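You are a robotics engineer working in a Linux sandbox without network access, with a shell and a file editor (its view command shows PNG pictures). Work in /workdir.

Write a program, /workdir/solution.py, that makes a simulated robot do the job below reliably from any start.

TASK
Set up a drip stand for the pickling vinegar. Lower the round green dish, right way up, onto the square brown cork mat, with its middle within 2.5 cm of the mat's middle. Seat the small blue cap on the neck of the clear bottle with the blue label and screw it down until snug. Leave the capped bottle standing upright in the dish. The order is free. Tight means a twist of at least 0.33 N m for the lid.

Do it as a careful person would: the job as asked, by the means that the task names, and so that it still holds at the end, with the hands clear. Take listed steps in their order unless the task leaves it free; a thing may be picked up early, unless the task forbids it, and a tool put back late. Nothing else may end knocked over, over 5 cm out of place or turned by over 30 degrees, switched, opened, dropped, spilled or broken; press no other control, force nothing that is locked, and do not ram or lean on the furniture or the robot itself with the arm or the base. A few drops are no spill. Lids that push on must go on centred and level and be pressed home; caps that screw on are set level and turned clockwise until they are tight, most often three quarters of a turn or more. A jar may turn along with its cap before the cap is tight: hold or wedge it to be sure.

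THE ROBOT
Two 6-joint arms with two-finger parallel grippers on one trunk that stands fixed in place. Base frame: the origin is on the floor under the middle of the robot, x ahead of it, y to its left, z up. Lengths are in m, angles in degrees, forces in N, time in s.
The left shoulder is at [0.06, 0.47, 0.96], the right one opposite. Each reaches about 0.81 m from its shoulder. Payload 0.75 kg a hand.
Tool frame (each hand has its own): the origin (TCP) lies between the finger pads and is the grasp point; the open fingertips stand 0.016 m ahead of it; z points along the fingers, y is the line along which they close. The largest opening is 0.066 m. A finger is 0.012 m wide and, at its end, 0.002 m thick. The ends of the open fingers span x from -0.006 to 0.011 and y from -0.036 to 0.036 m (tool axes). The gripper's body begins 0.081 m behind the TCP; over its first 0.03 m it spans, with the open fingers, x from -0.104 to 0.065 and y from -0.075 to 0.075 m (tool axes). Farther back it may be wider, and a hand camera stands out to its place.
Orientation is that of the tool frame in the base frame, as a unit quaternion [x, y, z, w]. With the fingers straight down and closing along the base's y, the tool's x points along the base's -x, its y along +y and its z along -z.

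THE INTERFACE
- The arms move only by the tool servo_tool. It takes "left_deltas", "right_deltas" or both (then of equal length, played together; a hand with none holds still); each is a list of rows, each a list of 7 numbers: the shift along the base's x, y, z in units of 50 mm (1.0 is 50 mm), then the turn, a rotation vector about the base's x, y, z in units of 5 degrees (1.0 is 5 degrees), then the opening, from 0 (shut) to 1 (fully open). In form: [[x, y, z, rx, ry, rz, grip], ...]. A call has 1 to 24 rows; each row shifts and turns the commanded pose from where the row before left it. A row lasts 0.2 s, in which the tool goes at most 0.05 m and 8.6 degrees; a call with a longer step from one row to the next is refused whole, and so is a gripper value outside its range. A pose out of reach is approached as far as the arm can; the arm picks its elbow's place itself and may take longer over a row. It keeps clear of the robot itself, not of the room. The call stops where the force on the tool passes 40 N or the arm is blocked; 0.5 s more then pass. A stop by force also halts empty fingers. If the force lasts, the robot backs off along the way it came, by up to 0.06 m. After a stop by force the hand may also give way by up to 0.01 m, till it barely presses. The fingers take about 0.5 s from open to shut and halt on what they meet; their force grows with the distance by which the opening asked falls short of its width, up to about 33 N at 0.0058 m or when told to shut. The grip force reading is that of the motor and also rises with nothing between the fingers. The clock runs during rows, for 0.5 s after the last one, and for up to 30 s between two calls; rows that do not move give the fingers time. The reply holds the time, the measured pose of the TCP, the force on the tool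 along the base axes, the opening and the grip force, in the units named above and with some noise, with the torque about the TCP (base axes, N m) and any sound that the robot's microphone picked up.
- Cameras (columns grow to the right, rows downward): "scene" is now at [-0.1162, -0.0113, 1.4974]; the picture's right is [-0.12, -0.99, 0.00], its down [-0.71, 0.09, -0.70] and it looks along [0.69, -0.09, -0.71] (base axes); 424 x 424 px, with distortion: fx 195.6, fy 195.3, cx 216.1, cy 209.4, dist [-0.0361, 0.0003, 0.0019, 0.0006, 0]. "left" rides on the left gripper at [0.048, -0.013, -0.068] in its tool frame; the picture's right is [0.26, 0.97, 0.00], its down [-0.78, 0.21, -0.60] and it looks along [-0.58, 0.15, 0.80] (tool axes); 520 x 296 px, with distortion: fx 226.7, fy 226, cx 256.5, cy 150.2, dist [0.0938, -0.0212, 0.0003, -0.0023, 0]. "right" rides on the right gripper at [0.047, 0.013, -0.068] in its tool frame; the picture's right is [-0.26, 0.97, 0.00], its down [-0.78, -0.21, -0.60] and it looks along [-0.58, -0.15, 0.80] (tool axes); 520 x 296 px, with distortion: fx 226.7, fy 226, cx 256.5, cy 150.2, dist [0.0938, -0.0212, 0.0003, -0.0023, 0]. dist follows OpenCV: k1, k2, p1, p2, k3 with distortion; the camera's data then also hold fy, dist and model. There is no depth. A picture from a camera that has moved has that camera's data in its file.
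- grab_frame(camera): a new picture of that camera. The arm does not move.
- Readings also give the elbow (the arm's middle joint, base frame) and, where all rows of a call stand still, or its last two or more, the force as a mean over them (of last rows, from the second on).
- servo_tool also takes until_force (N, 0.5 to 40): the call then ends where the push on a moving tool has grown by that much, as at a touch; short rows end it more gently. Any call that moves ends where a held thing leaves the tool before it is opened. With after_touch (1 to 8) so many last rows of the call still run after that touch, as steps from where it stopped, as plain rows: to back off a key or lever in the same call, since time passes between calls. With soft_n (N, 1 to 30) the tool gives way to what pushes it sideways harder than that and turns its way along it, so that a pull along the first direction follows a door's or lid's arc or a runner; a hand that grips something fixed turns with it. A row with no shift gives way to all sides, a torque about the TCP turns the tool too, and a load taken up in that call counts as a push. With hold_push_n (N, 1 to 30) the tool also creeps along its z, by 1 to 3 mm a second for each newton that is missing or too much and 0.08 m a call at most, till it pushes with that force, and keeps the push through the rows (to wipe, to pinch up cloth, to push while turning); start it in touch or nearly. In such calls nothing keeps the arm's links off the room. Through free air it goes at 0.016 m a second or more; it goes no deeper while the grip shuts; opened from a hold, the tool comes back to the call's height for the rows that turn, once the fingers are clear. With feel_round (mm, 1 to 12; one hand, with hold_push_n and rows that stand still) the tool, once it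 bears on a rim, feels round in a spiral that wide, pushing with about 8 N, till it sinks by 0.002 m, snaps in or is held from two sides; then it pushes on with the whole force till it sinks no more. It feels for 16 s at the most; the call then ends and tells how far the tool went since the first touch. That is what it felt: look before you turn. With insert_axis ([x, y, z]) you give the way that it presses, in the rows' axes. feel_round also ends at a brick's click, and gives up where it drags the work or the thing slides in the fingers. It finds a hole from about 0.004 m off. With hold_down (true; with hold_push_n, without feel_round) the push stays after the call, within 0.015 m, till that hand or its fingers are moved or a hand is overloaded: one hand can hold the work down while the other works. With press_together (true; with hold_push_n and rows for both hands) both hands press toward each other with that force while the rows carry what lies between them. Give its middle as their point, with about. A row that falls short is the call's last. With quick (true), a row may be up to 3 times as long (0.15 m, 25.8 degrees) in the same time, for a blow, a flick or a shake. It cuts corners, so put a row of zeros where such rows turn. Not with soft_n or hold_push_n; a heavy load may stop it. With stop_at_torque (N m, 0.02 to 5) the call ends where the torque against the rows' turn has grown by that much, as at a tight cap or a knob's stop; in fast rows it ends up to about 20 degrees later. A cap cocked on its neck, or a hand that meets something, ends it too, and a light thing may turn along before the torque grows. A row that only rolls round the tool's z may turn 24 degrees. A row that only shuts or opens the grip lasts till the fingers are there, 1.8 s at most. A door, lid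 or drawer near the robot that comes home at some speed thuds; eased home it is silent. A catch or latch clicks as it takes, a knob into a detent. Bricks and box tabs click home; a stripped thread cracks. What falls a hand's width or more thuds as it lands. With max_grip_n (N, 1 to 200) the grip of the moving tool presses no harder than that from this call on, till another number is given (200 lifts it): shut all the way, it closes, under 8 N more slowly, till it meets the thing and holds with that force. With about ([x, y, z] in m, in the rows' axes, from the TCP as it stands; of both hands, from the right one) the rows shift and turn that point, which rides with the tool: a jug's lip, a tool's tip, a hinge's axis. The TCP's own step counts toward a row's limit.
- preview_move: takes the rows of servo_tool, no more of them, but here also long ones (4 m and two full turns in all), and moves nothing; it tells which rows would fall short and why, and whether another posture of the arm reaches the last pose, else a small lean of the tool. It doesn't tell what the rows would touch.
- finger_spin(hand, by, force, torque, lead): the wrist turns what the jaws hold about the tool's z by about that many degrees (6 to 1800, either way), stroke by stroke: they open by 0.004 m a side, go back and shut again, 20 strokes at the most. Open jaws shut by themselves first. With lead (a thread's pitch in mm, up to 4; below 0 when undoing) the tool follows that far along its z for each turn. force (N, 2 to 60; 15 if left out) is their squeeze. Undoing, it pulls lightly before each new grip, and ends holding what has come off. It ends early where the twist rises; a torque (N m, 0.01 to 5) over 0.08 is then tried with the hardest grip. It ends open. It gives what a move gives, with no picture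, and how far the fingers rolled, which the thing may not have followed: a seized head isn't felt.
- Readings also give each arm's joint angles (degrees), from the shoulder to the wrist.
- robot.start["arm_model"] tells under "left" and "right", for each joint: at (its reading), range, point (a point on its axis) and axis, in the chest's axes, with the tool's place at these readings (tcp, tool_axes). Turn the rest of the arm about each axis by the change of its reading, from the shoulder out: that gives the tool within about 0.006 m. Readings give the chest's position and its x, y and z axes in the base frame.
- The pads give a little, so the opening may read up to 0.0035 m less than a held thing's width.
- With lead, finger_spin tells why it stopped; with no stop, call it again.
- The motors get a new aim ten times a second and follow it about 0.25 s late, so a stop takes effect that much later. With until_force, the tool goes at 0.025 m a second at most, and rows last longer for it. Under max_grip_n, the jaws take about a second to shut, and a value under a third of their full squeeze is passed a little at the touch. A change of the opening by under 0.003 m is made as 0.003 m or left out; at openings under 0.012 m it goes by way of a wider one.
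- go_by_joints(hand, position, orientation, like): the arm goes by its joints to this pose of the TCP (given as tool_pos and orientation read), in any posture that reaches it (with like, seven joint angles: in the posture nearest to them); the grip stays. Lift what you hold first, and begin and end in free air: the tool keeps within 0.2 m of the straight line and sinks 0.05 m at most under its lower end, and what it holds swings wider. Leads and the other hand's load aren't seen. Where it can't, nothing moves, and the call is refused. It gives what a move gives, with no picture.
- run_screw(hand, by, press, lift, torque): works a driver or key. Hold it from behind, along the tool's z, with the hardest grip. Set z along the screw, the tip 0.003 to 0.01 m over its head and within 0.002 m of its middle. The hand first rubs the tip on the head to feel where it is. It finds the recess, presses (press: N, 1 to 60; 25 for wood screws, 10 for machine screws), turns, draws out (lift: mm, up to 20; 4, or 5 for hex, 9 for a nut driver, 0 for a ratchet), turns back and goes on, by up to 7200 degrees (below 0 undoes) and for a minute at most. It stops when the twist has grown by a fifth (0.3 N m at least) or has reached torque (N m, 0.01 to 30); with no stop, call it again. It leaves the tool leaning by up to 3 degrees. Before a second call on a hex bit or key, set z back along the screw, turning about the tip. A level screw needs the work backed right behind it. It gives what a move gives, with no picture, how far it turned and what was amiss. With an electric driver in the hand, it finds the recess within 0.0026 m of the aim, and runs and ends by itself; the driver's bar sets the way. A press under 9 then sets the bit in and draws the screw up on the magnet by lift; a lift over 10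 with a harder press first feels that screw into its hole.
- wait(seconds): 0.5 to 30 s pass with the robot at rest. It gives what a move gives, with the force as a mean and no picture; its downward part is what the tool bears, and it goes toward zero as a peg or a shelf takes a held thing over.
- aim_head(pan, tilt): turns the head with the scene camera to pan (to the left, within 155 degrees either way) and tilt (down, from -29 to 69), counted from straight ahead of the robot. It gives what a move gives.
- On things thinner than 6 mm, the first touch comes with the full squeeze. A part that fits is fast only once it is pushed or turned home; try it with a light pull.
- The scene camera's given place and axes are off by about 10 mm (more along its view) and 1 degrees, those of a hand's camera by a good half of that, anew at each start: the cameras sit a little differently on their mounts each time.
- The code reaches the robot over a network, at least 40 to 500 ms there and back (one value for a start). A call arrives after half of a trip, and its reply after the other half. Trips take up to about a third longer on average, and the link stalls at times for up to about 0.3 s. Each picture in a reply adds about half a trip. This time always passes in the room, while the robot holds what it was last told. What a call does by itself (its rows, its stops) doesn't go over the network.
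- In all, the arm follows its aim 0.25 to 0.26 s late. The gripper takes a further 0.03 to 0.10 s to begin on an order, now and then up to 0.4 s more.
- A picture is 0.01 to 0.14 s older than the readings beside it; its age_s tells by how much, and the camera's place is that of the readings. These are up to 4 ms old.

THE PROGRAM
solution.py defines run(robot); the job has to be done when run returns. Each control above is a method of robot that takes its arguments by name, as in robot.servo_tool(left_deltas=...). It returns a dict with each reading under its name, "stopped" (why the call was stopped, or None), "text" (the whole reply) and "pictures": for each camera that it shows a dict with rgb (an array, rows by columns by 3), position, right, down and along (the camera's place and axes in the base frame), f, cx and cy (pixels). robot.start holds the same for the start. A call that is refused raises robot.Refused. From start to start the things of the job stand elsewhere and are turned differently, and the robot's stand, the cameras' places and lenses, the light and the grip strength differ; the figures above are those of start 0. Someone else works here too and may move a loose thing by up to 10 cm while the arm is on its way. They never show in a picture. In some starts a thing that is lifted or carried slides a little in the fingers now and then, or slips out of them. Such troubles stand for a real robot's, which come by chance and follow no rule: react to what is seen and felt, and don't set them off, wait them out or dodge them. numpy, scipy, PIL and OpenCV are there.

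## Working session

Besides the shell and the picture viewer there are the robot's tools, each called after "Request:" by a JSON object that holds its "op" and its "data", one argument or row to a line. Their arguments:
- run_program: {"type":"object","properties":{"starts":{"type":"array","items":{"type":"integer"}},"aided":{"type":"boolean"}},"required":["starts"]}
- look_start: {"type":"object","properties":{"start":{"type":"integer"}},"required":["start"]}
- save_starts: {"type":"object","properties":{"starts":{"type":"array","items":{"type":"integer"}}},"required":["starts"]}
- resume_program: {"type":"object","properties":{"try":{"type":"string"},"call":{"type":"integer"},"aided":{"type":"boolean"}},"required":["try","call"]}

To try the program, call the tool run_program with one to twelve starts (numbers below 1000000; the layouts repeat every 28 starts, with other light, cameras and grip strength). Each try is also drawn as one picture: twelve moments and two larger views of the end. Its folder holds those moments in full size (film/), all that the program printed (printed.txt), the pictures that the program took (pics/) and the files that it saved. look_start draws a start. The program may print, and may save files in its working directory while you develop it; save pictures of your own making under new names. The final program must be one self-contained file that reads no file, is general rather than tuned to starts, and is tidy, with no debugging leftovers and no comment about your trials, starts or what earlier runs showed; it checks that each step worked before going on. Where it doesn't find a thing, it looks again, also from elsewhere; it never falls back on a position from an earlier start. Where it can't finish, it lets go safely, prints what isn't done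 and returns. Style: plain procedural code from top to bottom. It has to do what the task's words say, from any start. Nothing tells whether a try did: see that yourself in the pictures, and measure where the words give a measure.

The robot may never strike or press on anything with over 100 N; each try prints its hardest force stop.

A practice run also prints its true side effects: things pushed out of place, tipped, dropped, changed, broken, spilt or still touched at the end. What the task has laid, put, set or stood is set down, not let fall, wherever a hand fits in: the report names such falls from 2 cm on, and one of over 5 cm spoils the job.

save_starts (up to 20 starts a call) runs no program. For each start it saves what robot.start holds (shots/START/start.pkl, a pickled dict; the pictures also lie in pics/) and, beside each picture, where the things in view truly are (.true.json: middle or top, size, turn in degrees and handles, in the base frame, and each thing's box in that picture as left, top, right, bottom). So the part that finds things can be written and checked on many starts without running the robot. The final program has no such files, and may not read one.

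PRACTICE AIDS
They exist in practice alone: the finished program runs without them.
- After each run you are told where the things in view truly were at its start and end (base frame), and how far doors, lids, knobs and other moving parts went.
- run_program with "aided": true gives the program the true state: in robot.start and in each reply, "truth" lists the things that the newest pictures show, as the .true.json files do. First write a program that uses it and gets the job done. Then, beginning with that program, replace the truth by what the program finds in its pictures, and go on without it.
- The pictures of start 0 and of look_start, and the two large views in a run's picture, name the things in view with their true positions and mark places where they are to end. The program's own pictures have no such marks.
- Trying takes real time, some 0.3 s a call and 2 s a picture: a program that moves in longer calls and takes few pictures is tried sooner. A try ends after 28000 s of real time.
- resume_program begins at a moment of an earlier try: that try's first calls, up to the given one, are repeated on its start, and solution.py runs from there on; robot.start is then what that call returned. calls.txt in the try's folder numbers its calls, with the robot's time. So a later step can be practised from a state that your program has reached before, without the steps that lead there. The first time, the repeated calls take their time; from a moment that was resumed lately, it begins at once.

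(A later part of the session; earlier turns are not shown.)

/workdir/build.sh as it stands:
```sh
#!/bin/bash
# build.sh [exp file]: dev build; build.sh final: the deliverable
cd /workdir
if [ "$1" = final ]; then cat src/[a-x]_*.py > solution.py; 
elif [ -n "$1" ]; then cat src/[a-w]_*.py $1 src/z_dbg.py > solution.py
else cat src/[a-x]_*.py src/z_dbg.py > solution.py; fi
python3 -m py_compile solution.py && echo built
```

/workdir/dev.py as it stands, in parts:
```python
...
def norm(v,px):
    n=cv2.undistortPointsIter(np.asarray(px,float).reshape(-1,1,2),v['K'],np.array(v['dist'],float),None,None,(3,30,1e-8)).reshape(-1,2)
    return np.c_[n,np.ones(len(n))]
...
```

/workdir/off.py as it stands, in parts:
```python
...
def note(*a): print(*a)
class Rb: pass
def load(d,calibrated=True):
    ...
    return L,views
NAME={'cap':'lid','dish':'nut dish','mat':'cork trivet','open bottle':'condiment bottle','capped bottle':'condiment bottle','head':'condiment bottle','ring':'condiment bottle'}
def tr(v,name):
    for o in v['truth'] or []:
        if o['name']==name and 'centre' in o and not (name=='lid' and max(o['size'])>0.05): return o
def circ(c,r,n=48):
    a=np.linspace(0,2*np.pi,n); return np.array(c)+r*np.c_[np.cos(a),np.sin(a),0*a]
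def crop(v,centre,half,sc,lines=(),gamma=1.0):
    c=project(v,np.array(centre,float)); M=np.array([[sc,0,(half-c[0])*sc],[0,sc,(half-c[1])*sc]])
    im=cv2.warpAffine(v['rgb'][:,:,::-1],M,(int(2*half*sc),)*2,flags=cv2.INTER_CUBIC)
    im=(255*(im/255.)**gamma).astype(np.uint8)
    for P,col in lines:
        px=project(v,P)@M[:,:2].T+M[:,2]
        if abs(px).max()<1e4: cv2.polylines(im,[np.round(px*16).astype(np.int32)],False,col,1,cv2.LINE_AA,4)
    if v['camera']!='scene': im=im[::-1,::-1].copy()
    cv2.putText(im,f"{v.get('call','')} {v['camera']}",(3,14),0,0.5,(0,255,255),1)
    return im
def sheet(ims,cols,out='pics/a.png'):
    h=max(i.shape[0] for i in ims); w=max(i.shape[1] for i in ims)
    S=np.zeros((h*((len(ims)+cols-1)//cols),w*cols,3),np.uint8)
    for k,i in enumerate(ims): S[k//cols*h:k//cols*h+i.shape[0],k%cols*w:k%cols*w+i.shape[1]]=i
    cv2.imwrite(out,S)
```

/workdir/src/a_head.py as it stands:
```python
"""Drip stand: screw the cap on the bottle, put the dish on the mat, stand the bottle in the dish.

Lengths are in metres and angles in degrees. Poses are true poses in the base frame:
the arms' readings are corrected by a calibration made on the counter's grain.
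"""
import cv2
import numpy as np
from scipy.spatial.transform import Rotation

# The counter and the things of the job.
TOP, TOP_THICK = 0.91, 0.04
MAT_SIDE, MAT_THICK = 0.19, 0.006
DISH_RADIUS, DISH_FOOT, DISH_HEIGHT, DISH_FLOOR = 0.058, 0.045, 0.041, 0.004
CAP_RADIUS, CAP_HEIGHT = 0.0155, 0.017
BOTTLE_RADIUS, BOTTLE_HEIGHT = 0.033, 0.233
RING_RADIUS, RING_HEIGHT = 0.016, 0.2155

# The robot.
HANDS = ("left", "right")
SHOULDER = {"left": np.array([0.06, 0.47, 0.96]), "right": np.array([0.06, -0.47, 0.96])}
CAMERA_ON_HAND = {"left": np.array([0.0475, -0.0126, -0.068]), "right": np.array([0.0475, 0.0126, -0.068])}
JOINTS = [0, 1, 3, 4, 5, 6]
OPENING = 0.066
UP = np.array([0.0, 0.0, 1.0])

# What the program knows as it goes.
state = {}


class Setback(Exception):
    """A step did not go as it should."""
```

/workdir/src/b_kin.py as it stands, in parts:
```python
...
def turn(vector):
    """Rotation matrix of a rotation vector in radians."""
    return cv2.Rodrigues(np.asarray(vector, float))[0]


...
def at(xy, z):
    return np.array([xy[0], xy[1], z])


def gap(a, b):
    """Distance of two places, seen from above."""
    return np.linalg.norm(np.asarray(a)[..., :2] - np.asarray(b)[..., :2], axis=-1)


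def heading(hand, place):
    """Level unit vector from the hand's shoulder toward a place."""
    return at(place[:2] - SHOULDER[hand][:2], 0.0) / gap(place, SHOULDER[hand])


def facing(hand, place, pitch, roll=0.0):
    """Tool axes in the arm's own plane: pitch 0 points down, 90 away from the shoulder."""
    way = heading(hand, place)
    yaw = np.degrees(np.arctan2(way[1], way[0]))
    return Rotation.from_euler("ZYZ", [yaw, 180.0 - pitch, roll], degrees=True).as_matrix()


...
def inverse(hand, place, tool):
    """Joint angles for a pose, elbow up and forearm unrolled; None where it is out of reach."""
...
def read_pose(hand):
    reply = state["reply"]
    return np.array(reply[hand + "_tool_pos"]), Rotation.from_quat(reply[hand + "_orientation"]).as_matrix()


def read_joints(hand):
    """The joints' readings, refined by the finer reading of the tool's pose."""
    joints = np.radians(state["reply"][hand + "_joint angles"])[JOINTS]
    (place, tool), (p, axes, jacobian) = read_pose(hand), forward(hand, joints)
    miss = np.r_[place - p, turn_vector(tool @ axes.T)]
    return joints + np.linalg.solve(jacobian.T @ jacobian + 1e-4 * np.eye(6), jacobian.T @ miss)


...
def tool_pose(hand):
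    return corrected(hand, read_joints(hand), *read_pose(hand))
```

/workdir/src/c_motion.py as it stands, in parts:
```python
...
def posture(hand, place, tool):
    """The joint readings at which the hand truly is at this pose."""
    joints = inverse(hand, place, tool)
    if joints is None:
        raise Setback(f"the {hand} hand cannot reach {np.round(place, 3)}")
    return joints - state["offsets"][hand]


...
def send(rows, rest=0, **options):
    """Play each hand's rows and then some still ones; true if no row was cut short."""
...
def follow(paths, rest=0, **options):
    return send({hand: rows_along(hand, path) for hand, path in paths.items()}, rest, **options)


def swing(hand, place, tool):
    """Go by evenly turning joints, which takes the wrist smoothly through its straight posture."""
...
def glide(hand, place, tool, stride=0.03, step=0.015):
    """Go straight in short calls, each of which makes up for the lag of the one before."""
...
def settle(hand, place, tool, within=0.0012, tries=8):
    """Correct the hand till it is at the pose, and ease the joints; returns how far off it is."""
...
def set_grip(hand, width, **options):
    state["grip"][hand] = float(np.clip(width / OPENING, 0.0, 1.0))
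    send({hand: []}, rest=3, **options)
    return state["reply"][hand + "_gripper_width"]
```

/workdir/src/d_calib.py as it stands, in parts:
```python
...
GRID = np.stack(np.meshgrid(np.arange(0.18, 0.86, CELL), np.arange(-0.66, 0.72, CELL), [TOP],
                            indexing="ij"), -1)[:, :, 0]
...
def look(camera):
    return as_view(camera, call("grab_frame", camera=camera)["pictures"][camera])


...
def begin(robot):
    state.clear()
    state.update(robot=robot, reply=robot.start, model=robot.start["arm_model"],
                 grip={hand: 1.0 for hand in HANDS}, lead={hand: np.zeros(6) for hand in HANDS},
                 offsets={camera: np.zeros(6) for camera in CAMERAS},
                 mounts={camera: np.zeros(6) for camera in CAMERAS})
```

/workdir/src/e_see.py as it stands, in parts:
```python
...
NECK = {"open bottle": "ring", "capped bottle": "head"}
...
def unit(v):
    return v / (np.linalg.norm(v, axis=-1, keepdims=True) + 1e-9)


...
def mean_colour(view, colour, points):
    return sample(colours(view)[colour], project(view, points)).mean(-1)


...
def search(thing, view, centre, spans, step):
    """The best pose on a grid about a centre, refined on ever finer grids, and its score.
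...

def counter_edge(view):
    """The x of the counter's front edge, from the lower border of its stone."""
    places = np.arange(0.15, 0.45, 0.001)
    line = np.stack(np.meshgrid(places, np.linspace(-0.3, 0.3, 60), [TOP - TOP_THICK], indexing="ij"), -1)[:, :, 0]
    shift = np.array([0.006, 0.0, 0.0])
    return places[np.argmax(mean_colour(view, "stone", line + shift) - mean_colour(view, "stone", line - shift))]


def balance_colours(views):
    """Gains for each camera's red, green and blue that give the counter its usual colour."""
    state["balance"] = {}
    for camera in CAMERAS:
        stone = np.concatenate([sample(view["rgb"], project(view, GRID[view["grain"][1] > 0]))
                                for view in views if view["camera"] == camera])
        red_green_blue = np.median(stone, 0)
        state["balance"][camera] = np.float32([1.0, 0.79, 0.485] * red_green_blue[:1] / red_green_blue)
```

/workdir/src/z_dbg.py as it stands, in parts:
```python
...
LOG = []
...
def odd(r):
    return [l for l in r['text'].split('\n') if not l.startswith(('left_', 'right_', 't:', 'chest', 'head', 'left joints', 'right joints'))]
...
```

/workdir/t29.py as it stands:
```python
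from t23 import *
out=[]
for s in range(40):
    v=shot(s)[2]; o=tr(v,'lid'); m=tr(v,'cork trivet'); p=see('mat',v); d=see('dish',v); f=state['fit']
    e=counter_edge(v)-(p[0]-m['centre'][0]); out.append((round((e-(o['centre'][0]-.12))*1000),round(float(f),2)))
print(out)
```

```bash
cd /workdir && python3 - <<'E'
s=open('src/e_see.py').read()
a=s.index('def counter_edge'); b=s.index('def balance_colours')
s=s[:a]+'''def counter_edge(view):
    """The x of the counter's front edge, from the lower border of its stone."""
    places = np.arange(0.15, 0.45, 0.001)
    line = np.stack(np.meshgrid(places, np.linspace(-0.3, 0.3, 60), [TOP - TOP_THICK], indexing="ij"), -1)[:, :, 0]
    behind, before = ([mean_colour(view, "stone", line + [shift, 0.0, 0.0]) for shift in shifts]
                      for shifts in ((0.004, 0.02, 0.06, 0.1), (-0.004, -0.01, -0.02)))
    return places[np.argmax(np.mean(behind, 0) - np.mean(before, 0))]


'''+s[b:]
open('src/e_see.py','w').write(s)
s=open('src/a_head.py').read()
s=s.replace("TOP, TOP_THICK = 0.91, 0.04\n","TOP, TOP_THICK = 0.91, 0.028\n")
open('src/a_head.py','w').write(s)
E
python3 t29.py
cat > src/f_hands.py <<'E'
# ---------------------------------------------------------------- going about with care

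HIGH = 1.20
# Points on the outside of a hand, in its tool frame: the gripper's body and the open fingers.
HAND_HULL = np.array([[x, y, z] for x in np.linspace(-0.104, 0.065, 9) for y in np.linspace(-0.075, 0.075, 7)
                      for z in (-0.081, -0.11, -0.14, -0.17, -0.2)]
                     + [[x, side * y, z] for side in (-1, 1) for x, y, z in
                        ((0.0, 0.03, 0.016), (0.015, 0.04, -0.02), (-0.015, 0.04, -0.02),
                         (0.025, 0.06, -0.055), (-0.025, 0.06, -0.055))])
# Poses from which a hand's camera overlooks the counter: x, y to the hand's own side, roll.
LOOKOUTS = ((0.30, 0.47, 45.0), (0.30, 0.25, 0.0), (0.41, 0.40, 90.0), (0.22, 0.17, -20.0))


def width(hand):
    return state["reply"][hand + "_gripper_width"]


def move(hand, place, tool, stride=0.03, step=0.015):
    """Glide to a pose; a stop is passed over only while the hand keeps what it holds."""
    for _ in range(3):
        arrived = glide(hand, place, tool, stride, step)
        check_hold(hand)
        if arrived:
            return
    raise Setback(f"the {hand} hand is held up on its way")


def check_hold(hand):
    held = state["held"][hand]
    if held and width(hand) < held["least"]:
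        state["held"][hand] = None
        raise Setback(f"the {held['name']} slipped out of the {hand} hand")


def grasp(hand, name, least, most):
    """Shut the fingers on a thing whose width lies between two limits."""
    found = set_grip(hand, 0.0)
    if not least <= found <= most:
        raise Setback(f"the {hand} hand did not get the {name}")
    state["held"][hand] = {"name": name, "least": least, "stand": tool_pose(hand)}


def release(hand, opening=OPENING):
    state["held"][hand] = None
    set_grip(hand, opening)


def set_down(hand, place, tool, opening=OPENING):
    """Lower what the hand holds gently till it stands, and open the fingers."""
    state["held"][hand]["stand"] = (place, tool)
    move(hand, place, tool, 0.01, 0.005)
    settle(hand, place, tool, 0.002, 2)
    release(hand, opening)


def aloft(hand, place):
    """A place higher than all things, as nearly over this one as a hand that points down gets."""
    return at(place - heading(hand, place) * max(gap(place, SHOULDER[hand]) - 0.39, 0.0), HIGH)


def staging(hand, place):
    """The pose, high and short of a place, by way of which a hand turns from pointing down to level."""
    reach = np.clip(gap(place, SHOULDER[hand]) - 0.1, 0.28, 0.48)
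    return at(SHOULDER[hand] + heading(hand, place) * reach, 1.26), facing(hand, place, 45.0)


def withdraw(hand):
    """Take the empty hand up and out of the way."""
    place, tool = tool_pose(hand)
    if tool[2, 2] > -0.5:
        if place[2] < HIGH - 0.03:
            move(hand, place - heading(hand, place) * 0.04 + UP * 0.09, tool, 0.05)
        swing(hand, *staging(hand, place))
    elif place[2] < HIGH - 0.02:
        if place[2] < TOP + 0.07:
            move(hand, at(place, TOP + 0.09), tool, 0.05)
        move(hand, aloft(hand, place), tool, 0.12, 0.03)
    home = at(SHOULDER[hand] + [0.24, 0.0, 0.0], HIGH + 0.02)
    swing(hand, home, facing(hand, home, 0.0))
    if state["grip"][hand] < 1.0:
        set_grip(hand, OPENING)


def let_go():
    """Put down what the hands hold where it can stand, and clear them away."""
    for hand in HANDS:
        try:
            if state["held"][hand]:
                place, tool = state["held"][hand]["stand"]
                move(hand, at(place, tool_pose(hand)[0][2]), tool)
                set_down(hand, place, tool)
        except (Setback, state["robot"].Refused) as trouble:
            print(f"While putting down: {trouble}.")
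        try:
            release(hand, min(width(hand) + 0.025, OPENING))
            withdraw(hand)
        except (Setback, state["robot"].Refused) as trouble:
            print(f"While clearing away: {trouble}.")


def clearance(hand, poses, bottle):
    """The least room between the bottle and the hand or forearm at these poses; below 0 if out of reach."""
    room = 1.0
    for place, tool in poses:
        if inverse(hand, place, tool) is None:
            return -1.0
        forearm = place - 0.2 * tool[:, 2] - np.outer(np.linspace(0.0, 0.2, 8), heading(hand, place))
        points = np.vstack([place + HAND_HULL @ tool.T] + [forearm + s for s in np.r_[np.eye(3), -np.eye(3)] * 0.035])
        height = points[:, 2] - bottle[2]
        beside = gap(points, bottle) - np.interp(height, [0.135, 0.193], [BOTTLE_RADIUS, RING_RADIUS])
        room = min(room, np.maximum(beside, height - BOTTLE_HEIGHT).min(), points[:, 2].min() - TOP + 0.03)
    return room


def find(thing, foot=TOP, hands=HANDS):
    """Look for a thing all over the counter: with the head's camera, then with the hands' from elsewhere."""
    pose = see(thing, look("scene"), foot=foot)
    for x, y, roll in LOOKOUTS:
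        for hand in hands:
            if pose is None:
                side = np.sign(SHOULDER[hand][1])
                place = np.array([x, side * y, HIGH + 0.01])
                swing(hand, place, facing(hand, place, 0.0, side * roll))
                send({hand: []}, rest=2)
                pose = see(thing, look(hand), foot=foot)
                withdraw(hand)
        if pose is not None:
            return pose if thing == "mat" else pose[:3]
    raise Setback(f"the {thing} is nowhere to be seen")


E
cat > src/g_bottle.py <<'E'
# ---------------------------------------------------------------- the bottle

# Grips on the bottle: height over its foot, the hand's pitch, the bottle's axis in the tool frame, widths.
NECK_GRIP = (0.200, 100.0, np.array([0.003, 0.0, 0.005]), (0.018, 0.029))
SHOULDER_GRIP = (0.178, 105.0, np.array([0.003, 0.0, 0.0]), (0.026, 0.044))


def bottle_pose(hand, foot, grip):
    """The hand's pose for a grip on a bottle that stands here."""
    height, pitch, offset, _ = grip
    tool = facing(hand, foot, pitch)
    return foot + UP * height - tool @ offset, tool


def take_bottle(hand, kind, foot, grip):
    """Come up to the bottle from the side, aiming anew on the way, and grip it; returns where it stands."""
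    swing(hand, *staging(hand, foot))
    seen = see(kind, look("scene"), foot, foot=foot[2])
    if seen is not None and gap(seen, foot) > 0.012:
        foot = seen[:3]
        swing(hand, *staging(hand, foot))
    place, tool = bottle_pose(hand, foot, grip)
    swing(hand, at(place - heading(hand, foot) * 0.06, HIGH), tool)
    for _ in range(3):
        place, tool = bottle_pose(hand, foot, grip)
        move(hand, place - heading(hand, foot) * 0.06, tool, 0.06)
        settle(hand, place - heading(hand, foot) * 0.06, tool, 0.004, 2)
        seen = see(NECK[kind], look(hand), foot, 0.025, foot[2])
        if seen is None:
            raise Setback("the bottle is not where it was")
        shift, foot = gap(seen, foot), seen[:3]
        if shift < 0.01:
            break
    place, tool = bottle_pose(hand, foot, grip)
    move(hand, place, tool)
    settle(hand, place, tool)
    seen = see(NECK[kind], look(hand), foot, 0.015, foot[2])
    if seen is None or gap(seen, foot) > 0.008:
        raise Setback("the bottle is not between the fingers")
    grasp(hand, "bottle", *grip[3])
    return seen[:3]


def carry_bottle(foot, lift):
    """Carry the bottle in the left hand so high over the counter, and stand it at a place."""
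    start, axes = tool_pose("left")
    move("left", start + UP * lift, axes)
    settle("left", start + UP * lift, axes, 0.004, 3)
    place, tool = bottle_pose("left", foot, NECK_GRIP)
    over = at(place, start[2] + lift)
    move("left", over, tool)
    settle("left", over, tool, 0.003, 3)
    look("left"); look("scene")
    set_down("left", place - UP * 0.001, tool)
    withdraw("left")


E
cat > src/h_cap.py <<'E'
# ---------------------------------------------------------------- the cap

CAP_GRIP_HEIGHT, CAP_OPENING = 0.021, 0.05
ROOM_FOR_HAND = 0.125


def off_mat(places, mat):
    """How far places lie outside the mat's square; below 0 inside."""
    local = np.abs((places - mat[:3]) @ turn(UP * mat[3] / MAT_SIDE))[..., :2] - MAT_SIDE / 2
    return np.linalg.norm(np.maximum(local, 0.0), axis=-1) + np.minimum(local.max(-1), 0.0)


def off_path(places, start, end):
    """How far places lie from the straight way between two others."""
    return gap(places[..., None, :], np.linspace(start, end, 40)).min(-1)


def choose_workplace(bottle, cap, mat, edge):
    """Where the bottle stands flat, the left hand reaches over it and the right hand reaches its side."""
    spots = np.vstack([bottle, GRID[::2, ::2].reshape(-1, 3)])
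    left, right = gap(spots, SHOULDER["left"]), gap(spots, SHOULDER["right"])
    usable = ((spots[:, 0] > edge + BOTTLE_RADIUS + 0.002) & (left < 0.425) & (left > 0.33) & (right < 0.785)
              & (off_mat(spots, mat) > BOTTLE_RADIUS + 0.005))
    if not usable.any():
        raise Setback("there is no free place that both hands reach")
    cost = (np.maximum(left - 0.38, 0.0) * 2.0 + np.maximum(right - 0.74, 0.0) + 0.1 * gap(spots, bottle)
            + np.maximum(edge + 0.05 - spots[:, 0], 0.0) + np.maximum(0.05 - off_mat(spots, mat), 0.0)
            + 0.04 * (gap(spots, cap) < ROOM_FOR_HAND) + 0.03 * (gap(spots, bottle) > 0.0))
    return spots[usable][cost[usable].argmin()]


def choose_parking(cap, bottle, workplace, edge):
    """A place for the cap near the left shoulder, away from the bottle's way to the workplace."""
    spots = GRID[::5, ::5].reshape(-1, 3)
    reach = gap(spots, SHOULDER["left"])
    usable = ((spots[:, 0] > edge + 0.06) & (reach > 0.26) & (reach < 0.42) & (spots[:, 1] < 0.5)
              & (off_path(spots, bottle, workplace) > ROOM_FOR_HAND + 0.02))
    if not usable.any():
        raise Setback("there is no free place for the cap")
    return spots[usable][gap(spots[usable], cap).argmin()]


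def cap_approach(cap, bottle, leans):
    """The tool axes with which the left hand gets down to the cap with most room beside the bottle."""
    aside = unit(np.cross(UP, cap - bottle))
    place, choices = cap + UP * CAP_GRIP_HEIGHT, []
    for lean in leans:
        for roll in range(-150, 151, 15):
            tool = turn(aside * np.radians(lean)) @ facing("left", cap, 0.0, roll)
            way = np.vstack([place, np.linspace(place + UP * 0.04, aloft("left", place), 5)])
            room = clearance("left", [(p, tool) for p in way], bottle)
            choices.append((min(room, 0.03) - 2e-4 * lean - 2e-5 * abs(roll), room, tool))
    return max(choices, key=lambda choice: choice[0])[1:]


def take_cap(cap, bottle, leans):
    """Pick the cap from above with the left hand, which may lean away from the bottle by one of these angles."""
    for _ in range(3):
        room, tool = cap_approach(cap, bottle, leans)
        if room < 0.003:
            raise Setback("the hand has no room at the cap")
        swing("left", aloft("left", cap), tool)
        move("left", cap + UP * (CAP_GRIP_HEIGHT + 0.04), tool, 0.09, 0.03)
        settle("left", cap + UP * (CAP_GRIP_HEIGHT + 0.04), tool, 0.002)
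        seen = see("cap", look("left"), cap)
        if seen is None:
            raise Setback("the cap is not where it was")
        shift, cap = gap(seen, cap), seen[:3]
        if shift < 0.012:
            break
        move("left", aloft("left", tool_pose("left")[0]), tool, 0.12, 0.03)
    set_grip("left", CAP_OPENING)
    place = cap + UP * (CAP_GRIP_HEIGHT - 0.007) - tool[:, 2] * 0.007
    settle("left", place + UP * 0.025, tool, 0.002)
    move("left", place, tool, 0.016, 0.008)
    settle("left", place, tool)
    seen = see("cap", look("left"), cap, 0.02)
    if seen is None or gap(seen, cap) > 0.005:
        raise Setback("the cap is not between the fingers")
    grasp("left", "cap", 0.026, 0.035)
    return seen[:3]


def park_cap(cap, bottle, parking):
    cap = take_cap(cap, bottle, (0, 10, 20, 30))
    start, tool = tool_pose("left")
    move("left", start + UP * 0.015, tool)
    place = start + parking - cap
    move("left", place + UP * 0.015, tool)
    settle("left", place + UP * 0.01, tool, 0.003, 3)
    set_down("left", place, tool, CAP_OPENING)
    withdraw("left")


def cap_in_hand():
    """Where the middle of the held cap's lower rim is, in the left hand's tool frame."""
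    view, (place, tool) = look("left"), tool_pose("left")
    guess = place + tool[:, 2] * CAP_GRIP_HEIGHT
    sight = unit(guess - view["place"])
    side = unit(np.cross(sight, UP))
    pose, fit = search("cap", view, guess, np.c_[[side, np.cross(sight, side), sight], np.zeros(3)] * 0.01, 0.002)
    state["fit"] = fit
    if fit < 0.1:
        raise Setback("the cap is not to be seen in the hand")
    return (pose[:3] - place) @ tool


def seat_cap(bottle):
    """Bring the held cap over the neck and feel it down over the thread."""
    rim = bottle + UP * BOTTLE_HEIGHT
    tool = facing("left", bottle, 0.0, 165.0)
    swing("left", aloft("left", tool_pose("left")[0]), facing("left", tool_pose("left")[0], 0.0, 165.0))
    spying = rim + UP * (CAP_GRIP_HEIGHT + 0.025) - tool[:, 0] * 0.025
    move("left", aloft("left", spying), tool, 0.1, 0.02)
    move("left", spying, tool)
    settle("left", spying, tool, 0.003, 3)
    seen = see("ring", look("left"), bottle, 0.012)
    if seen is None:
        raise Setback("the bottle's neck is not to be seen from above")
    rim = seen[:3] + UP * BOTTLE_HEIGHT
    for spiral in (4, 6, 8):
        cap = cap_in_hand()
        place = rim - tool @ cap
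        move("left", place + UP * 0.018, tool)
        settle("left", place + UP * 0.012, tool, 0.002, 3)
        settle("left", place + UP * 0.005, tool)
        look("left"); look("right")
        call("servo_tool", left_deltas=[[0.0] * 7] * 6, hold_push_n=6, feel_round=spiral)
        state["lead"]["left"] = np.zeros(6)
        check_hold("left")
        look("left"); look("right")
        if tool_pose("left")[0][2] < place[2] - 0.007:
            return place
    raise Setback("the cap does not go on the neck")


def twist():
    """The clockwise twist that the left hand reads."""
    return -np.dot(state["reply"]["left_moment"], read_pose("left")[1][:, 2])


def roll(place, by):
    """Turn the left wrist clockwise while the hand is kept upright at a place."""
    goal, now = posture("left", place, facing("left", place, 0.0)), read_joints("left")
    goal[5] = now[5] - np.radians(by)
    follow({"left": np.linspace(now, goal, int(abs(by) / 5.0) + 2)[1:]}, rest=2)


def regrip(place):
    """Open the left hand, turn it back and take the cap anew."""
    release("left", CAP_OPENING)
    for back in (False, True):
        if back:
            roll(place, np.degrees(read_joints("left")[5]) - 60.0)
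        tool = facing("left", place, 0.0, -np.degrees(read_joints("left")[5] + state["offsets"]["left"][5]) * -1)
        settle("left", place, tool)
    grasp("left", "cap", 0.026, 0.036)


def tighten(place):
    """Turn the seated cap clockwise, in ever finer steps, till the twist has risen."""
    turned, running, stiff = 0.0, [], 0.0
    depth = tool_pose("left")[0][2]
    while turned < 800.0:
        if np.degrees(read_joints("left")[5]) < -160.0:
            regrip(at(place, depth))
        rise = twist() - (np.median(running) if running else 0.0)
        note('turned', turned, 'twist', round(twist(), 2), 'rise', round(rise, 2), 'q6', state['reply']['left_joint angles'][6], tool_pose('left')[0], width('left'), width('right'))
        if turned > 0 and (rise > 0.48 or stiff > 30.0):
            return turned
        by = 30.0 if turned < 200.0 else 6.0 if rise < 0.15 else 2.0
        roll(at(place, tool_pose("left")[0][2]), by)
        check_hold("left")
        turned += by
        stiff = stiff + by if rise > 0.3 else 0.0
        if turned <= 210.0:
            running.append(twist())
    raise Setback("the cap does not get tight")


def cap_bottle():
    """Screw the cap on, with the left hand, while the right hand holds the bottle on the counter."""
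    bottle, mat, cap = find("open bottle"), find("mat"), find("cap")
    edge = counter_edge(look("scene"))
    workplace = choose_workplace(bottle, cap, mat, edge)
    note('PLAN edge', edge, 'W', workplace, gap(workplace, SHOULDER['left']), gap(workplace, SHOULDER['right']))
    if gap(cap, workplace) < ROOM_FOR_HAND or off_path(cap, bottle, workplace) < 0.06:
        parking = choose_parking(cap, bottle, workplace, edge)
        note('PARK', parking)
        park_cap(cap, bottle, parking)
        cap = parking
    if gap(bottle, workplace) > 0.0:
        take_bottle("left", "open bottle", bottle, NECK_GRIP)
        carry_bottle(workplace, 0.018)
    bottle = find("open bottle")
    take_cap(cap, bottle, (0,))
    place, tool = tool_pose("left")
    move("left", place + UP * 0.04, tool)
    cap_in_hand()
    move("left", aloft("left", place), tool, 0.12, 0.03)
    bottle = take_bottle("right", "open bottle", bottle, SHOULDER_GRIP)
    tighten(seat_cap(bottle))
    release("left")
    look("left"); look("right")
    withdraw("left")
    release("right")
    withdraw("right")


E
cat > src/i_dish.py <<'E'
# ---------------------------------------------------------------- the dish

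WALL_PITCH, DISH_OPENING = 18.0, 0.036


def dish_pose(foot):
    """The right hand's pose astride the near wall of a dish that stands here."""
    tool = facing("right", foot, WALL_PITCH, -90.0)
    return foot - heading("right", foot) * (DISH_RADIUS - 0.005) + UP * (DISH_HEIGHT - 0.01), tool


def take_dish(dish):
    for _ in range(3):
        place, tool = dish_pose(dish)
        swing("right", aloft("right", place), tool)
        move("right", place - tool[:, 2] * 0.07, tool, 0.09, 0.03)
        settle("right", place - tool[:, 2] * 0.07, tool, 0.004, 2)
        seen = see("dish", look("right"), dish, foot=dish[2])
        if seen is None:
            raise Setback("the dish is not where it was")
        shift, dish = gap(seen, dish), seen[:3]
        if shift < 0.015:
            break
    place, tool = dish_pose(dish)
    set_grip("right", DISH_OPENING)
    settle("right", place - tool[:, 2] * 0.04, tool, 0.003)
    move("right", place, tool, 0.02, 0.01)
    settle("right", place, tool, 0.002)
    look("right")
    grasp("right", "dish", 0.0, 0.012)
    look("right"); look("scene")
    return dish


def place_dish():
    """Carry the dish by its wall to the middle of the mat."""
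    dish = take_dish(find("dish"))
    mat = find("mat", hands=("left",))
    start, axes = tool_pose("right")
    move("right", start + UP * 0.025, axes)
    settle("right", start + UP * 0.025, axes, 0.004, 3)
    look("right"); look("scene")
    place, tool = dish_pose(at(mat, TOP + MAT_THICK))
    move("right", at(place, start[2] + 0.025), tool)
    settle("right", at(place, start[2] + 0.025), tool, 0.003, 3)
    look("right"); look("scene")
    set_down("right", place - UP * 0.001, tool, DISH_OPENING)
    move("right", place - tool[:, 2] * 0.06, tool)
    withdraw("right")
    view = look("scene")
    dish, mat = see("dish", view, mat, foot=TOP + MAT_THICK), see("mat", view, mat)
    if dish is None or mat is None or gap(dish, mat) > 0.014:
        raise Setback("the dish is not in the middle of the mat")


def stand_bottle():
    """Carry the capped bottle over the dish's wall and stand it on the dish's floor."""
    take_bottle("left", "capped bottle", find("capped bottle"), NECK_GRIP)
    dish = find("dish", TOP + MAT_THICK, ("right",))
    carry_bottle(dish + UP * DISH_FLOOR, MAT_THICK + DISH_HEIGHT + 0.022)
    bottle = see("capped bottle", look("scene"), dish, foot=dish[2] + DISH_FLOOR)
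    if bottle is None or gap(bottle, dish) > 0.02:
        raise Setback("the bottle is not seen standing in the dish")


E
cat > src/x_main.py <<'E'
# ---------------------------------------------------------------- the job

def run(robot):
    begin(robot)
    steps = [(calibrate, "the cameras are not calibrated"),
             (cap_bottle, "the cap is not screwed tight on the bottle"),
             (place_dish, "the dish is not on the middle of the mat"),
             (stand_bottle, "the bottle does not stand in the dish")]
    for done, (step, _) in enumerate(steps):
        for _ in range(TRIES):
            try:
                step()
                break
            except (Setback, robot.Refused) as trouble:
                print(f"Setback: {trouble}.")
                let_go()
        else:
            print("Not done: " + "; ".join(undone for _, undone in steps[done:]) + ".")
            return
    print("Done: the capped bottle stands in the dish on the mat.")
E
sed -i 's/^# What the program knows as it goes./TRIES = 2\n\n# What the program knows as it goes./' src/a_head.py
python3 - <<'E'
s=open('/workdir/src/d_calib.py').read()
s=s.replace("""lead={hand: np.zeros(6) for hand in HANDS},
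""","""lead={hand: np.zeros(6) for hand in HANDS},
                 held={hand: None for hand in HANDS},
""")
open('/workdir/src/d_calib.py','w').write(s)
s=open('/workdir/src/z_dbg.py').read()
s+='''
NAME={'cap':'lid','dish':'nut dish','mat':'cork trivet','open bottle':'condiment bottle','capped bottle':'condiment bottle','head':'condiment bottle','ring':'condiment bottle'}
def _last(name):
    for o in LOG[-1][2].get('truth') or []:
        if o['name'] == name and 'centre' in o and not (name == 'lid' and max(o.get('size', [0])) > 0.05): return o
_see = see
def see(thing, view, *a, **k):
    p = _see(thing, view, *a, **k); o = _last(NAME[thing])
    note('see', thing, view['camera'], None if p is None else p[:3], 'fit %.2f' % state['fit'],
         *(('err', np.round((p[:2] - o['centre'][:2]) * 1000, 1), 'tilt', o['tilt'], 'foot', o['foot_top_z'][0]) if o and p is not None else ('true', o['centre']) if o else ()))
    return p
_cih = cap_in_hand
def cap_in_hand():
    c = _cih(); o = _last('lid'); p, R = tool_pose('left')
    note('in hand', np.round(c * 1000, 1), 'fit %.2f' % state['fit'], *(('err', np.round((p + R @ c + UP * 0.009 - o['centre']) * 1000, 1), 'tilt', o['tilt']) if o else ()))
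    return c
def _traced(name):
    f = globals()[name]
    def g(*a, **k):
        note('>', name, *[x for x in a if isinstance(x, str)])
        try: r = f(*a, **k)
        except Setback as e: note('!! SETBACK in', name, e); raise
        if name in ('grasp',): note('   width', width(a[0]), state['reply'][a[0] + '_grasp_force'])
        return r
    globals()[name] = g
for _n in 'calibrate take_bottle carry_bottle take_cap park_cap seat_cap tighten regrip take_dish place_dish stand_bottle let_go grasp set_down'.split(): _traced(_n)
_call = call
def call(control, **arguments):
    r = _call(control, **arguments)
    if r.get('stopped') or (control != 'grab_frame' and any(w in r['text'] for w in ('out of reach', 'sound', 'short'))): note('   STOP', (r['stopped'] or '')[:110], ' '.join(odd(r))[:160])
    return r
'''
open('/workdir/src/z_dbg.py','w').write(s)
E
python3 - <<'E'
import os; os.chdir('/workdir')
from off import *
import json
rb=Rb(); rb.start=pickle.load(open('shots/0/start.pkl','rb')); begin(rb)
for r in (0,60,-100,165): print(r,np.degrees(inverse('left',np.array([.3,.2,1.15]),facing('left',np.array([.3,.2,1.15]),0,r))))
print(facing('right',np.array([.4,-.3,1]),18,-90))
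for s in range(28):
    T=json.load(open(f'/workdir/shots/{s}/pics/000_scene.true.json'))['things']; g=lambda n:[o for o in T if o['name']==n and 'centre' in o and not (n=='lid' and max(o['size'])>.05)][0]
    cap=at(g('lid')['centre'],TOP); b=at(g('condiment bottle')['centre'],TOP); mat=np.r_[at(g('cork trivet')['centre'],TOP),np.radians(g('cork trivet')['yaw'])*MAT_SIDE]; edge=cap[0]-.12
    W=choose_workplace(b,cap,mat,edge); out=f"{s} W {W[:2]} l {gap(W,SHOULDER['left']):.3f} r {gap(W,SHOULDER['right']):.3f} edge {W[0]-edge:.3f} mat {off_mat(W,mat):.3f} cap {gap(W,cap):.3f} carry {gap(W,b):.2f}"
    if gap(cap,W)<ROOM_FOR_HAND or off_path(cap,b,W)<.06:
        P=choose_parking(cap,b,W,edge); room,tool=cap_approach(cap,b,(0,10,20,30)); out+=f" PARK {P[:2]} room {room:.3f} lean {np.degrees(np.arccos(-tool[2,2])):.0f} ok {inverse('left',P+UP*.03,tool) is not None}"; cap=P
    room,tool=cap_approach(cap,W,(0,)); print(out,f'room {room:.3f}')
E
```

```text
[(5, 0.55), (1, 0.41), (1, 0.56), (-8, 0.47), (-5, 0.46), (7, 0.47), (5, 0.52), (-2, 0.49), (-7, 0.57), (-1, 0.53), (-4, 0.51), (-5, 0.4), (-1, 0.4), (-7, 0.4), (-12, 0.47), (-2, 0.4), (-8, 0.36), (-5, 0.58), (-12, 0.49), (-5, 0.37), (-6, 0.4), (1, 0.5), (2, 0.49), (-9, 0.46), (-1, 0.44), (-2, 0.44), (-3, 0.53), (-4, 0.49), (-17, 0.48), (7, 0.47), (-1, 0.54), (-8, 0.48), (6, 0.54), (2, 0.43), (-7, 0.55), (-4, 0.47), (2, 0.43), (-4, 0.54), (-4, 0.43), (-1, 0.46)]
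0 [ 48.3626   3.2056  68.633   -0.0009 108.2003  -0.0486]
60 [ 48.3678   3.1951  68.6462  -0.0432 108.1752 -60.0567]
-100 [ 48.3494   3.198   68.6425   0.0458 108.1436  99.9527]
165 [  48.3568    3.1822   68.6626   -0.015   108.1038 -165.0588]
[[ 0.4472 -0.8507  0.2764]
 [-0.8944 -0.4253  0.1382]
 [-0.     -0.309  -0.9511]]
0 W [0.388 0.24 ] l 0.401 r 0.782 edge 0.038 mat 0.147 cap 0.087 carry 0.11 PARK [0.46 0.37] room 0.033 lean 30 ok True room 0.035
1 W [0.292 0.172] l 0.378 r 0.683 edge 0.042 mat 0.094 cap 0.125 carry 0.20 room 0.028
2 W [0.344 0.216] l 0.381 r 0.742 edge 0.044 mat 0.098 cap 0.093 carry 0.19 PARK [0.42 0.37] room 0.030 lean 10 ok True room 0.035
3 W [0.344 0.216] l 0.381 r 0.742 edge 0.044 mat 0.117 cap 0.129 carry 0.10 room 0.031
4 W [0.312 0.188] l 0.378 r 0.705 edge 0.062 mat 0.156 cap 0.066 carry 0.08 PARK [0.43 0.28] room 0.030 lean 30 ok True room 0.035
5 W [0.328 0.204] l 0.378 r 0.725 edge 0.078 mat 0.179 cap 0.045 carry 0.09 PARK [0.44 0.3 ] room 0.031 lean 30 ok True room 0.035
6 W [0.344 0.216] l 0.381 r 0.742 edge 0.044 mat 0.171 cap 0.076 carry 0.11 PARK [0.45 0.32] room 0.034 lean 10 ok True room 0.035
7 W [0.302 0.172] l 0.384 r 0.686 edge 0.052 mat 0.077 cap 0.163 carry 0.00 room 0.035
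8 W [0.344 0.22 ] l 0.378 r 0.746 edge 0.044 mat 0.046 cap 0.126 carry 0.19 room 0.028
9 W [0.336 0.216] l 0.375 r 0.739 edge 0.086 mat 0.059 cap 0.064 carry 0.16 PARK [0.31 0.37] room 0.034 lean 20 ok True room 0.035
10 W [0.293 0.152] l 0.394 r 0.664 edge 0.043 mat 0.165 cap 0.141 carry 0.00 room 0.033
11 W [0.292 0.172] l 0.378 r 0.683 edge 0.042 mat 0.111 cap 0.125 carry 0.10 room 0.028
12 W [0.324 0.2  ] l 0.378 r 0.720 edge 0.074 mat 0.154 cap 0.129 carry 0.07 room 0.031
13 W [0.292 0.172] l 0.378 r 0.683 edge 0.042 mat 0.113 cap 0.125 carry 0.05 room 0.028
14 W [0.388 0.24 ] l 0.401 r 0.782 edge 0.038 mat 0.149 cap 0.087 carry 0.21 PARK [0.47 0.39] room 0.030 lean 10 ok True room 0.035
15 W [0.292 0.172] l 0.378 r 0.683 edge 0.042 mat 0.150 cap 0.125 carry 0.12 room 0.028
16 W [0.344 0.216] l 0.381 r 0.742 edge 0.044 mat 0.091 cap 0.129 carry 0.12 room 0.031
17 W [0.344 0.216] l 0.381 r 0.742 edge 0.044 mat 0.108 cap 0.076 carry 0.05 PARK [0.45 0.32] room -0.006 lean 0 ok True room 0.035
18 W [0.344 0.216] l 0.381 r 0.742 edge 0.044 mat 0.128 cap 0.093 carry 0.04 PARK [0.44 0.33] room 0.032 lean 30 ok True room 0.033
19 W [0.292 0.172] l 0.378 r 0.683 edge 0.042 mat 0.155 cap 0.125 carry 0.03 room 0.028
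20 W [0.308 0.184] l 0.379 r 0.699 edge 0.058 mat 0.196 cap 0.072 carry 0.13 PARK [0.42 0.28] room 0.032 lean 0 ok True room 0.030
21 W [0.312 0.188] l 0.378 r 0.705 edge 0.062 mat 0.252 cap 0.061 carry 0.21 PARK [0.43 0.28] room 0.035 lean 0 ok True room 0.035
22 W [0.292 0.172] l 0.378 r 0.683 edge 0.042 mat 0.058 cap 0.125 carry 0.11 room 0.028
23 W [0.344 0.216] l 0.381 r 0.742 edge 0.044 mat 0.080 cap 0.129 carry 0.14 room 0.031
24 W [0.292 0.172] l 0.378 r 0.683 edge 0.042 mat 0.072 cap 0.125 carry 0.18 PARK [0.32 0.36] room 0.029 lean 30 ok True room 0.035
25 W [0.292 0.172] l 0.378 r 0.683 edge 0.042 mat 0.097 cap 0.125 carry 0.10 room 0.028
26 W [0.344 0.216] l 0.381 r 0.742 edge 0.044 mat 0.193 cap 0.076 carry 0.13 PARK [0.45 0.32] room 0.031 lean 30 ok True room 0.035
27 W [0.292 0.172] l 0.378 r 0.683 edge 0.042 mat 0.156 cap 0.125 carry 0.23 room 0.028
```

```bash
cd /workdir && python3 - <<'E'
import re
s=open('src/f_hands.py').read()
a=s.index('def aloft'); b=s.index('def staging')
s=s[:a]+'''def aloft(hand, place, tool):
    """A place higher than all things, as nearly over this one as the hand gets with these axes."""
    wrist = at(place, HIGH) - 0.2 * tool[:, 2]
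    reach = np.sqrt(0.588 ** 2 - (wrist[2] - SHOULDER[hand][2]) ** 2)
    return at(place, HIGH) - heading(hand, wrist) * max(gap(wrist, SHOULDER[hand]) - reach, 0.0)


'''+s[b:]
s=s.replace('move(hand, aloft(hand, place), tool','move(hand, aloft(hand, place, tool), tool')
open('src/f_hands.py','w').write(s)
s=open('src/h_cap.py').read()
s=s.replace('aloft("left", place), 5)','aloft("left", place, tool), 5)')
s=s.replace('swing("left", aloft("left", cap), tool)','swing("left", aloft("left", cap, tool), tool)')
s=s.replace('move("left", aloft("left", tool_pose("left")[0]), tool, 0.12, 0.03)','move("left", aloft("left", tool_pose("left")[0], tool), tool, 0.12, 0.03)')
s=s.replace('''    tool = facing("left", bottle, 0.0, 165.0)
    swing("left", aloft("left", tool_pose("left")[0]), facing("left", tool_pose("left")[0], 0.0, 165.0))
''','''    tool = facing("left", bottle, 0.0, -165.0)
    swing("left", aloft("left", bottle - heading("left", bottle) * 0.05, tool), tool)
''')
s=s.replace('''    move("left", aloft("left", spying), tool, 0.1, 0.02)
''','')
s=s.replace('move("left", aloft("left", place), tool, 0.12, 0.03)','move("left", aloft("left", place, tool), tool, 0.12, 0.03)')
s=s.replace('''        tool = facing("left", place, 0.0, -np.degrees(read_joints("left")[5] + state["offsets"]["left"][5]) * -1)
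''','''        tool = facing("left", place, 0.0, -np.degrees(read_joints("left")[5] + state["offsets"]["left"][5]))
''')
s=s.replace("np.maximum(right - 0.74, 0.0) + 0.1","np.maximum(right - 0.74, 0.0) + np.maximum(right - 0.77, 0.0) * 3.0 + 0.1")
open('src/h_cap.py','w').write(s)
s=open('src/i_dish.py').read()
s=s.replace('aloft("right", place), tool)','aloft("right", place, tool), tool)')
open('src/i_dish.py','w').write(s)
E
cat > t30.py <<'E'
from off import *
import json
rb=Rb(); rb.start=pickle.load(open('shots/0/start.pkl','rb')); begin(rb)
for s in map(int,sys.argv[1:]):
    T=json.load(open(f'/workdir/shots/{s}/pics/000_scene.true.json'))['things']; g=lambda n:[o for o in T if o['name']==n and 'centre' in o and not (n=='lid' and max(o['size'])>.05)][0]
    cap=at(g('lid')['centre'],TOP); b=at(g('condiment bottle')['centre'],TOP); mat=np.r_[at(g('cork trivet')['centre'],TOP),np.radians(g('cork trivet')['yaw'])*MAT_SIDE]; edge=cap[0]-.12
    W=choose_workplace(b,cap,mat,edge); out=f"{s} W {W[:2]} l {gap(W,SHOULDER['left']):.3f} r {gap(W,SHOULDER['right']):.3f} edge {W[0]-edge:.3f} mat {off_mat(W,mat):.3f} cap {gap(W,cap):.3f} carry {gap(W,b):.2f}"
    if gap(cap,W)<ROOM_FOR_HAND or off_path(cap,b,W)<.06:
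        P=choose_parking(cap,b,W,edge); room,tool=cap_approach(cap,b,(0,10,20,30)); out+=f" PARK {P[:2]} room {room:.3f} lean {np.degrees(np.arccos(-tool[2,2])):.0f} ok {inverse('left',P+UP*.03,tool) is not None}"; cap=P
    room,tool=cap_approach(cap,W,(0,)); print(out,f'room {room:.3f}')
E
python3 t30.py 0 17 18 4 5 24; ./build.sh
```

```text
0 W [0.388 0.224] l 0.410 r 0.768 edge 0.038 mat 0.131 cap 0.094 carry 0.10 PARK [0.46 0.35] room 0.030 lean 30 ok True room 0.034
17 W [0.344 0.216] l 0.381 r 0.742 edge 0.044 mat 0.108 cap 0.076 carry 0.05 PARK [0.45 0.32] room -0.006 lean 0 ok True room 0.035
18 W [0.344 0.216] l 0.381 r 0.742 edge 0.044 mat 0.128 cap 0.093 carry 0.04 PARK [0.44 0.33] room 0.032 lean 30 ok True room 0.033
4 W [0.312 0.188] l 0.378 r 0.705 edge 0.062 mat 0.156 cap 0.066 carry 0.08 PARK [0.43 0.28] room 0.030 lean 30 ok True room 0.035
5 W [0.328 0.204] l 0.378 r 0.725 edge 0.078 mat 0.179 cap 0.045 carry 0.09 PARK [0.44 0.3 ] room 0.031 lean 30 ok True room 0.035
24 W [0.292 0.172] l 0.378 r 0.683 edge 0.042 mat 0.072 cap 0.125 carry 0.18 PARK [0.32 0.36] room 0.029 lean 30 ok True room 0.035
built
```

```bash
cd /workdir && python3 - <<'E'
s=open('src/h_cap.py').read()
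a=s.index('def cap_approach'); b=s.index('def take_cap')
s=s[:a]+'''def cap_approach(cap, bottle, leans):
    """The room beside the bottle and the tool axes of the best way down to the cap, leaning no more than needed."""
    away, place, choices = unit(at(cap - bottle, 0.0)), cap + UP * CAP_GRIP_HEIGHT, []
    for lean in leans:
        for side in np.radians([0, 40, -40, 80, -80] if lean else [0]):
            for angle in range(-150, 151, 15):
                tool = turn(np.cross(UP, turn(UP * side) @ away) * np.radians(lean)) @ facing("left", cap, 0.0, angle)
                way = np.vstack([place, np.linspace(place + UP * 0.04, aloft("left", place, tool), 5)])
                room = clearance("left", [(p, tool) for p in way], bottle)
                choices.append((min(room, 0.03) - 2e-5 * abs(angle), room, tool))
        _, room, tool = max(choices, key=lambda choice: choice[0])
        if room > 0.02:
            break
    return room, tool


'''+s[b:]
open('src/h_cap.py','w').write(s)
E
time python3 t30.py 0 17 18 4 5 24; ./build.sh
```

```text
0 W [0.388 0.224] l 0.410 r 0.768 edge 0.038 mat 0.131 cap 0.094 carry 0.10 PARK [0.46 0.35] room 0.028 lean 20 ok True room 0.034
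17 W [0.344 0.216] l 0.381 r 0.742 edge 0.044 mat 0.108 cap 0.076 carry 0.05 PARK [0.45 0.32] room 0.032 lean 30 ok True room 0.035
18 W [0.344 0.216] l 0.381 r 0.742 edge 0.044 mat 0.128 cap 0.093 carry 0.04 PARK [0.44 0.33] room 0.021 lean 20 ok True room 0.033
4 W [0.312 0.188] l 0.378 r 0.705 edge 0.062 mat 0.156 cap 0.066 carry 0.08 PARK [0.43 0.28] room 0.024 lean 20 ok True room 0.035
5 W [0.328 0.204] l 0.378 r 0.725 edge 0.078 mat 0.179 cap 0.045 carry 0.09 PARK [0.44 0.3 ] room 0.031 lean 30 ok True room 0.035
24 W [0.292 0.172] l 0.378 r 0.683 edge 0.042 mat 0.072 cap 0.125 carry 0.18 PARK [0.32 0.36] room 0.029 lean 30 ok True room 0.035
built
real	0m14.255s
user	0m14.408s
sys	0m0.048s
```

```bash
cd /workdir && python3 - <<'E'
s=open('src/h_cap.py').read()
a=s.index('def cap_approach'); b=s.index('def take_cap')
s=s[:a]+'''def cap_approach(cap, bottle, leans):
    """The room beside the bottle and the tool axes of the best way down to the cap; the fingers close level."""
    place, choices = cap + UP * CAP_GRIP_HEIGHT, []
    for lean in leans:
        for angle in range(-150, 151, 15):
            tool = facing("left", cap, 0.0, angle) @ turn([0.0, np.radians(lean), 0.0])
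            way = np.vstack([place, np.linspace(place + UP * 0.04, aloft("left", place, tool), 5)])
            room = clearance("left", [(p, tool) for p in way], bottle)
            choices.append((min(room, 0.025) - 2e-4 * abs(lean) - 2e-5 * abs(angle), room, tool))
    return max(choices, key=lambda choice: choice[0])[1:]


'''+s[b:]
s=s.replace("(0, 10, 20, 30))","(0, 15, -15, 30, -30))")
open('src/h_cap.py','w').write(s)
s=open('src/f_hands.py').read()
s=s.replace(", points[:, 2].min() - TOP + 0.03)",")")
open('src/f_hands.py','w').write(s)
E
sed -i 's/(0,10,20,30)/(0,15,-15,30,-30)/' t30.py; time python3 t30.py 0 2 6 9 14 17 18 4 5 24 26; ./build.sh
```

```text
0 W [0.388 0.224] l 0.410 r 0.768 edge 0.038 mat 0.131 cap 0.094 carry 0.10 PARK [0.46 0.35] room 0.033 lean 30 ok True room 0.034
2 W [0.344 0.216] l 0.381 r 0.742 edge 0.044 mat 0.098 cap 0.093 carry 0.19 PARK [0.42 0.37] room 0.031 lean 15 ok True room 0.061
6 W [0.344 0.216] l 0.381 r 0.742 edge 0.044 mat 0.171 cap 0.076 carry 0.11 PARK [0.45 0.32] room 0.023 lean nan ok True room 0.027
9 W [0.336 0.216] l 0.375 r 0.739 edge 0.086 mat 0.059 cap 0.064 carry 0.16 PARK [0.31 0.37] room 0.030 lean 15 ok True room 0.025
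14 W [0.388 0.224] l 0.410 r 0.768 edge 0.038 mat 0.133 cap 0.094 carry 0.21 PARK [0.47 0.38] room 0.026 lean 0 ok True room 0.062
17 W [0.344 0.216] l 0.381 r 0.742 edge 0.044 mat 0.108 cap 0.076 carry 0.05 PARK [0.45 0.32] room 0.037 lean 30 ok True room 0.027
18 W [0.344 0.216] l 0.381 r 0.742 edge 0.044 mat 0.128 cap 0.093 carry 0.04 PARK [0.44 0.33] room 0.038 lean 30 ok True room 0.033
4 W [0.312 0.188] l 0.378 r 0.705 edge 0.062 mat 0.156 cap 0.066 carry 0.08 PARK [0.43 0.28] room 0.033 lean 30 ok True room 0.028
5 W [0.328 0.204] l 0.378 r 0.725 edge 0.078 mat 0.179 cap 0.045 carry 0.09 PARK [0.44 0.3 ] room 0.026 lean 30 ok True room 0.025
24 W [0.292 0.172] l 0.378 r 0.683 edge 0.042 mat 0.072 cap 0.125 carry 0.18 PARK [0.32 0.36] room 0.027 lean 30 ok True room 0.076
26 W [0.344 0.216] l 0.381 r 0.742 edge 0.044 mat 0.193 cap 0.076 carry 0.13 PARK [0.45 0.32] room 0.026 lean 30 ok True room 0.027
built/workdir/t30.py:9: RuntimeWarning: invalid value encountered in arccos
  P=choose_parking(cap,b,W,edge); room,tool=cap_approach(cap,b,(0,15,-15,30,-30)); out+=f" PARK {P[:2]} room {room:.3f} lean {np.degrees(np.arccos(-tool[2,2])):.0f} ok {inverse('left',P+UP*.03,tool) is not None}"; cap=P

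real	0m10.761s
user	0m10.859s
sys	0m0.096s
```

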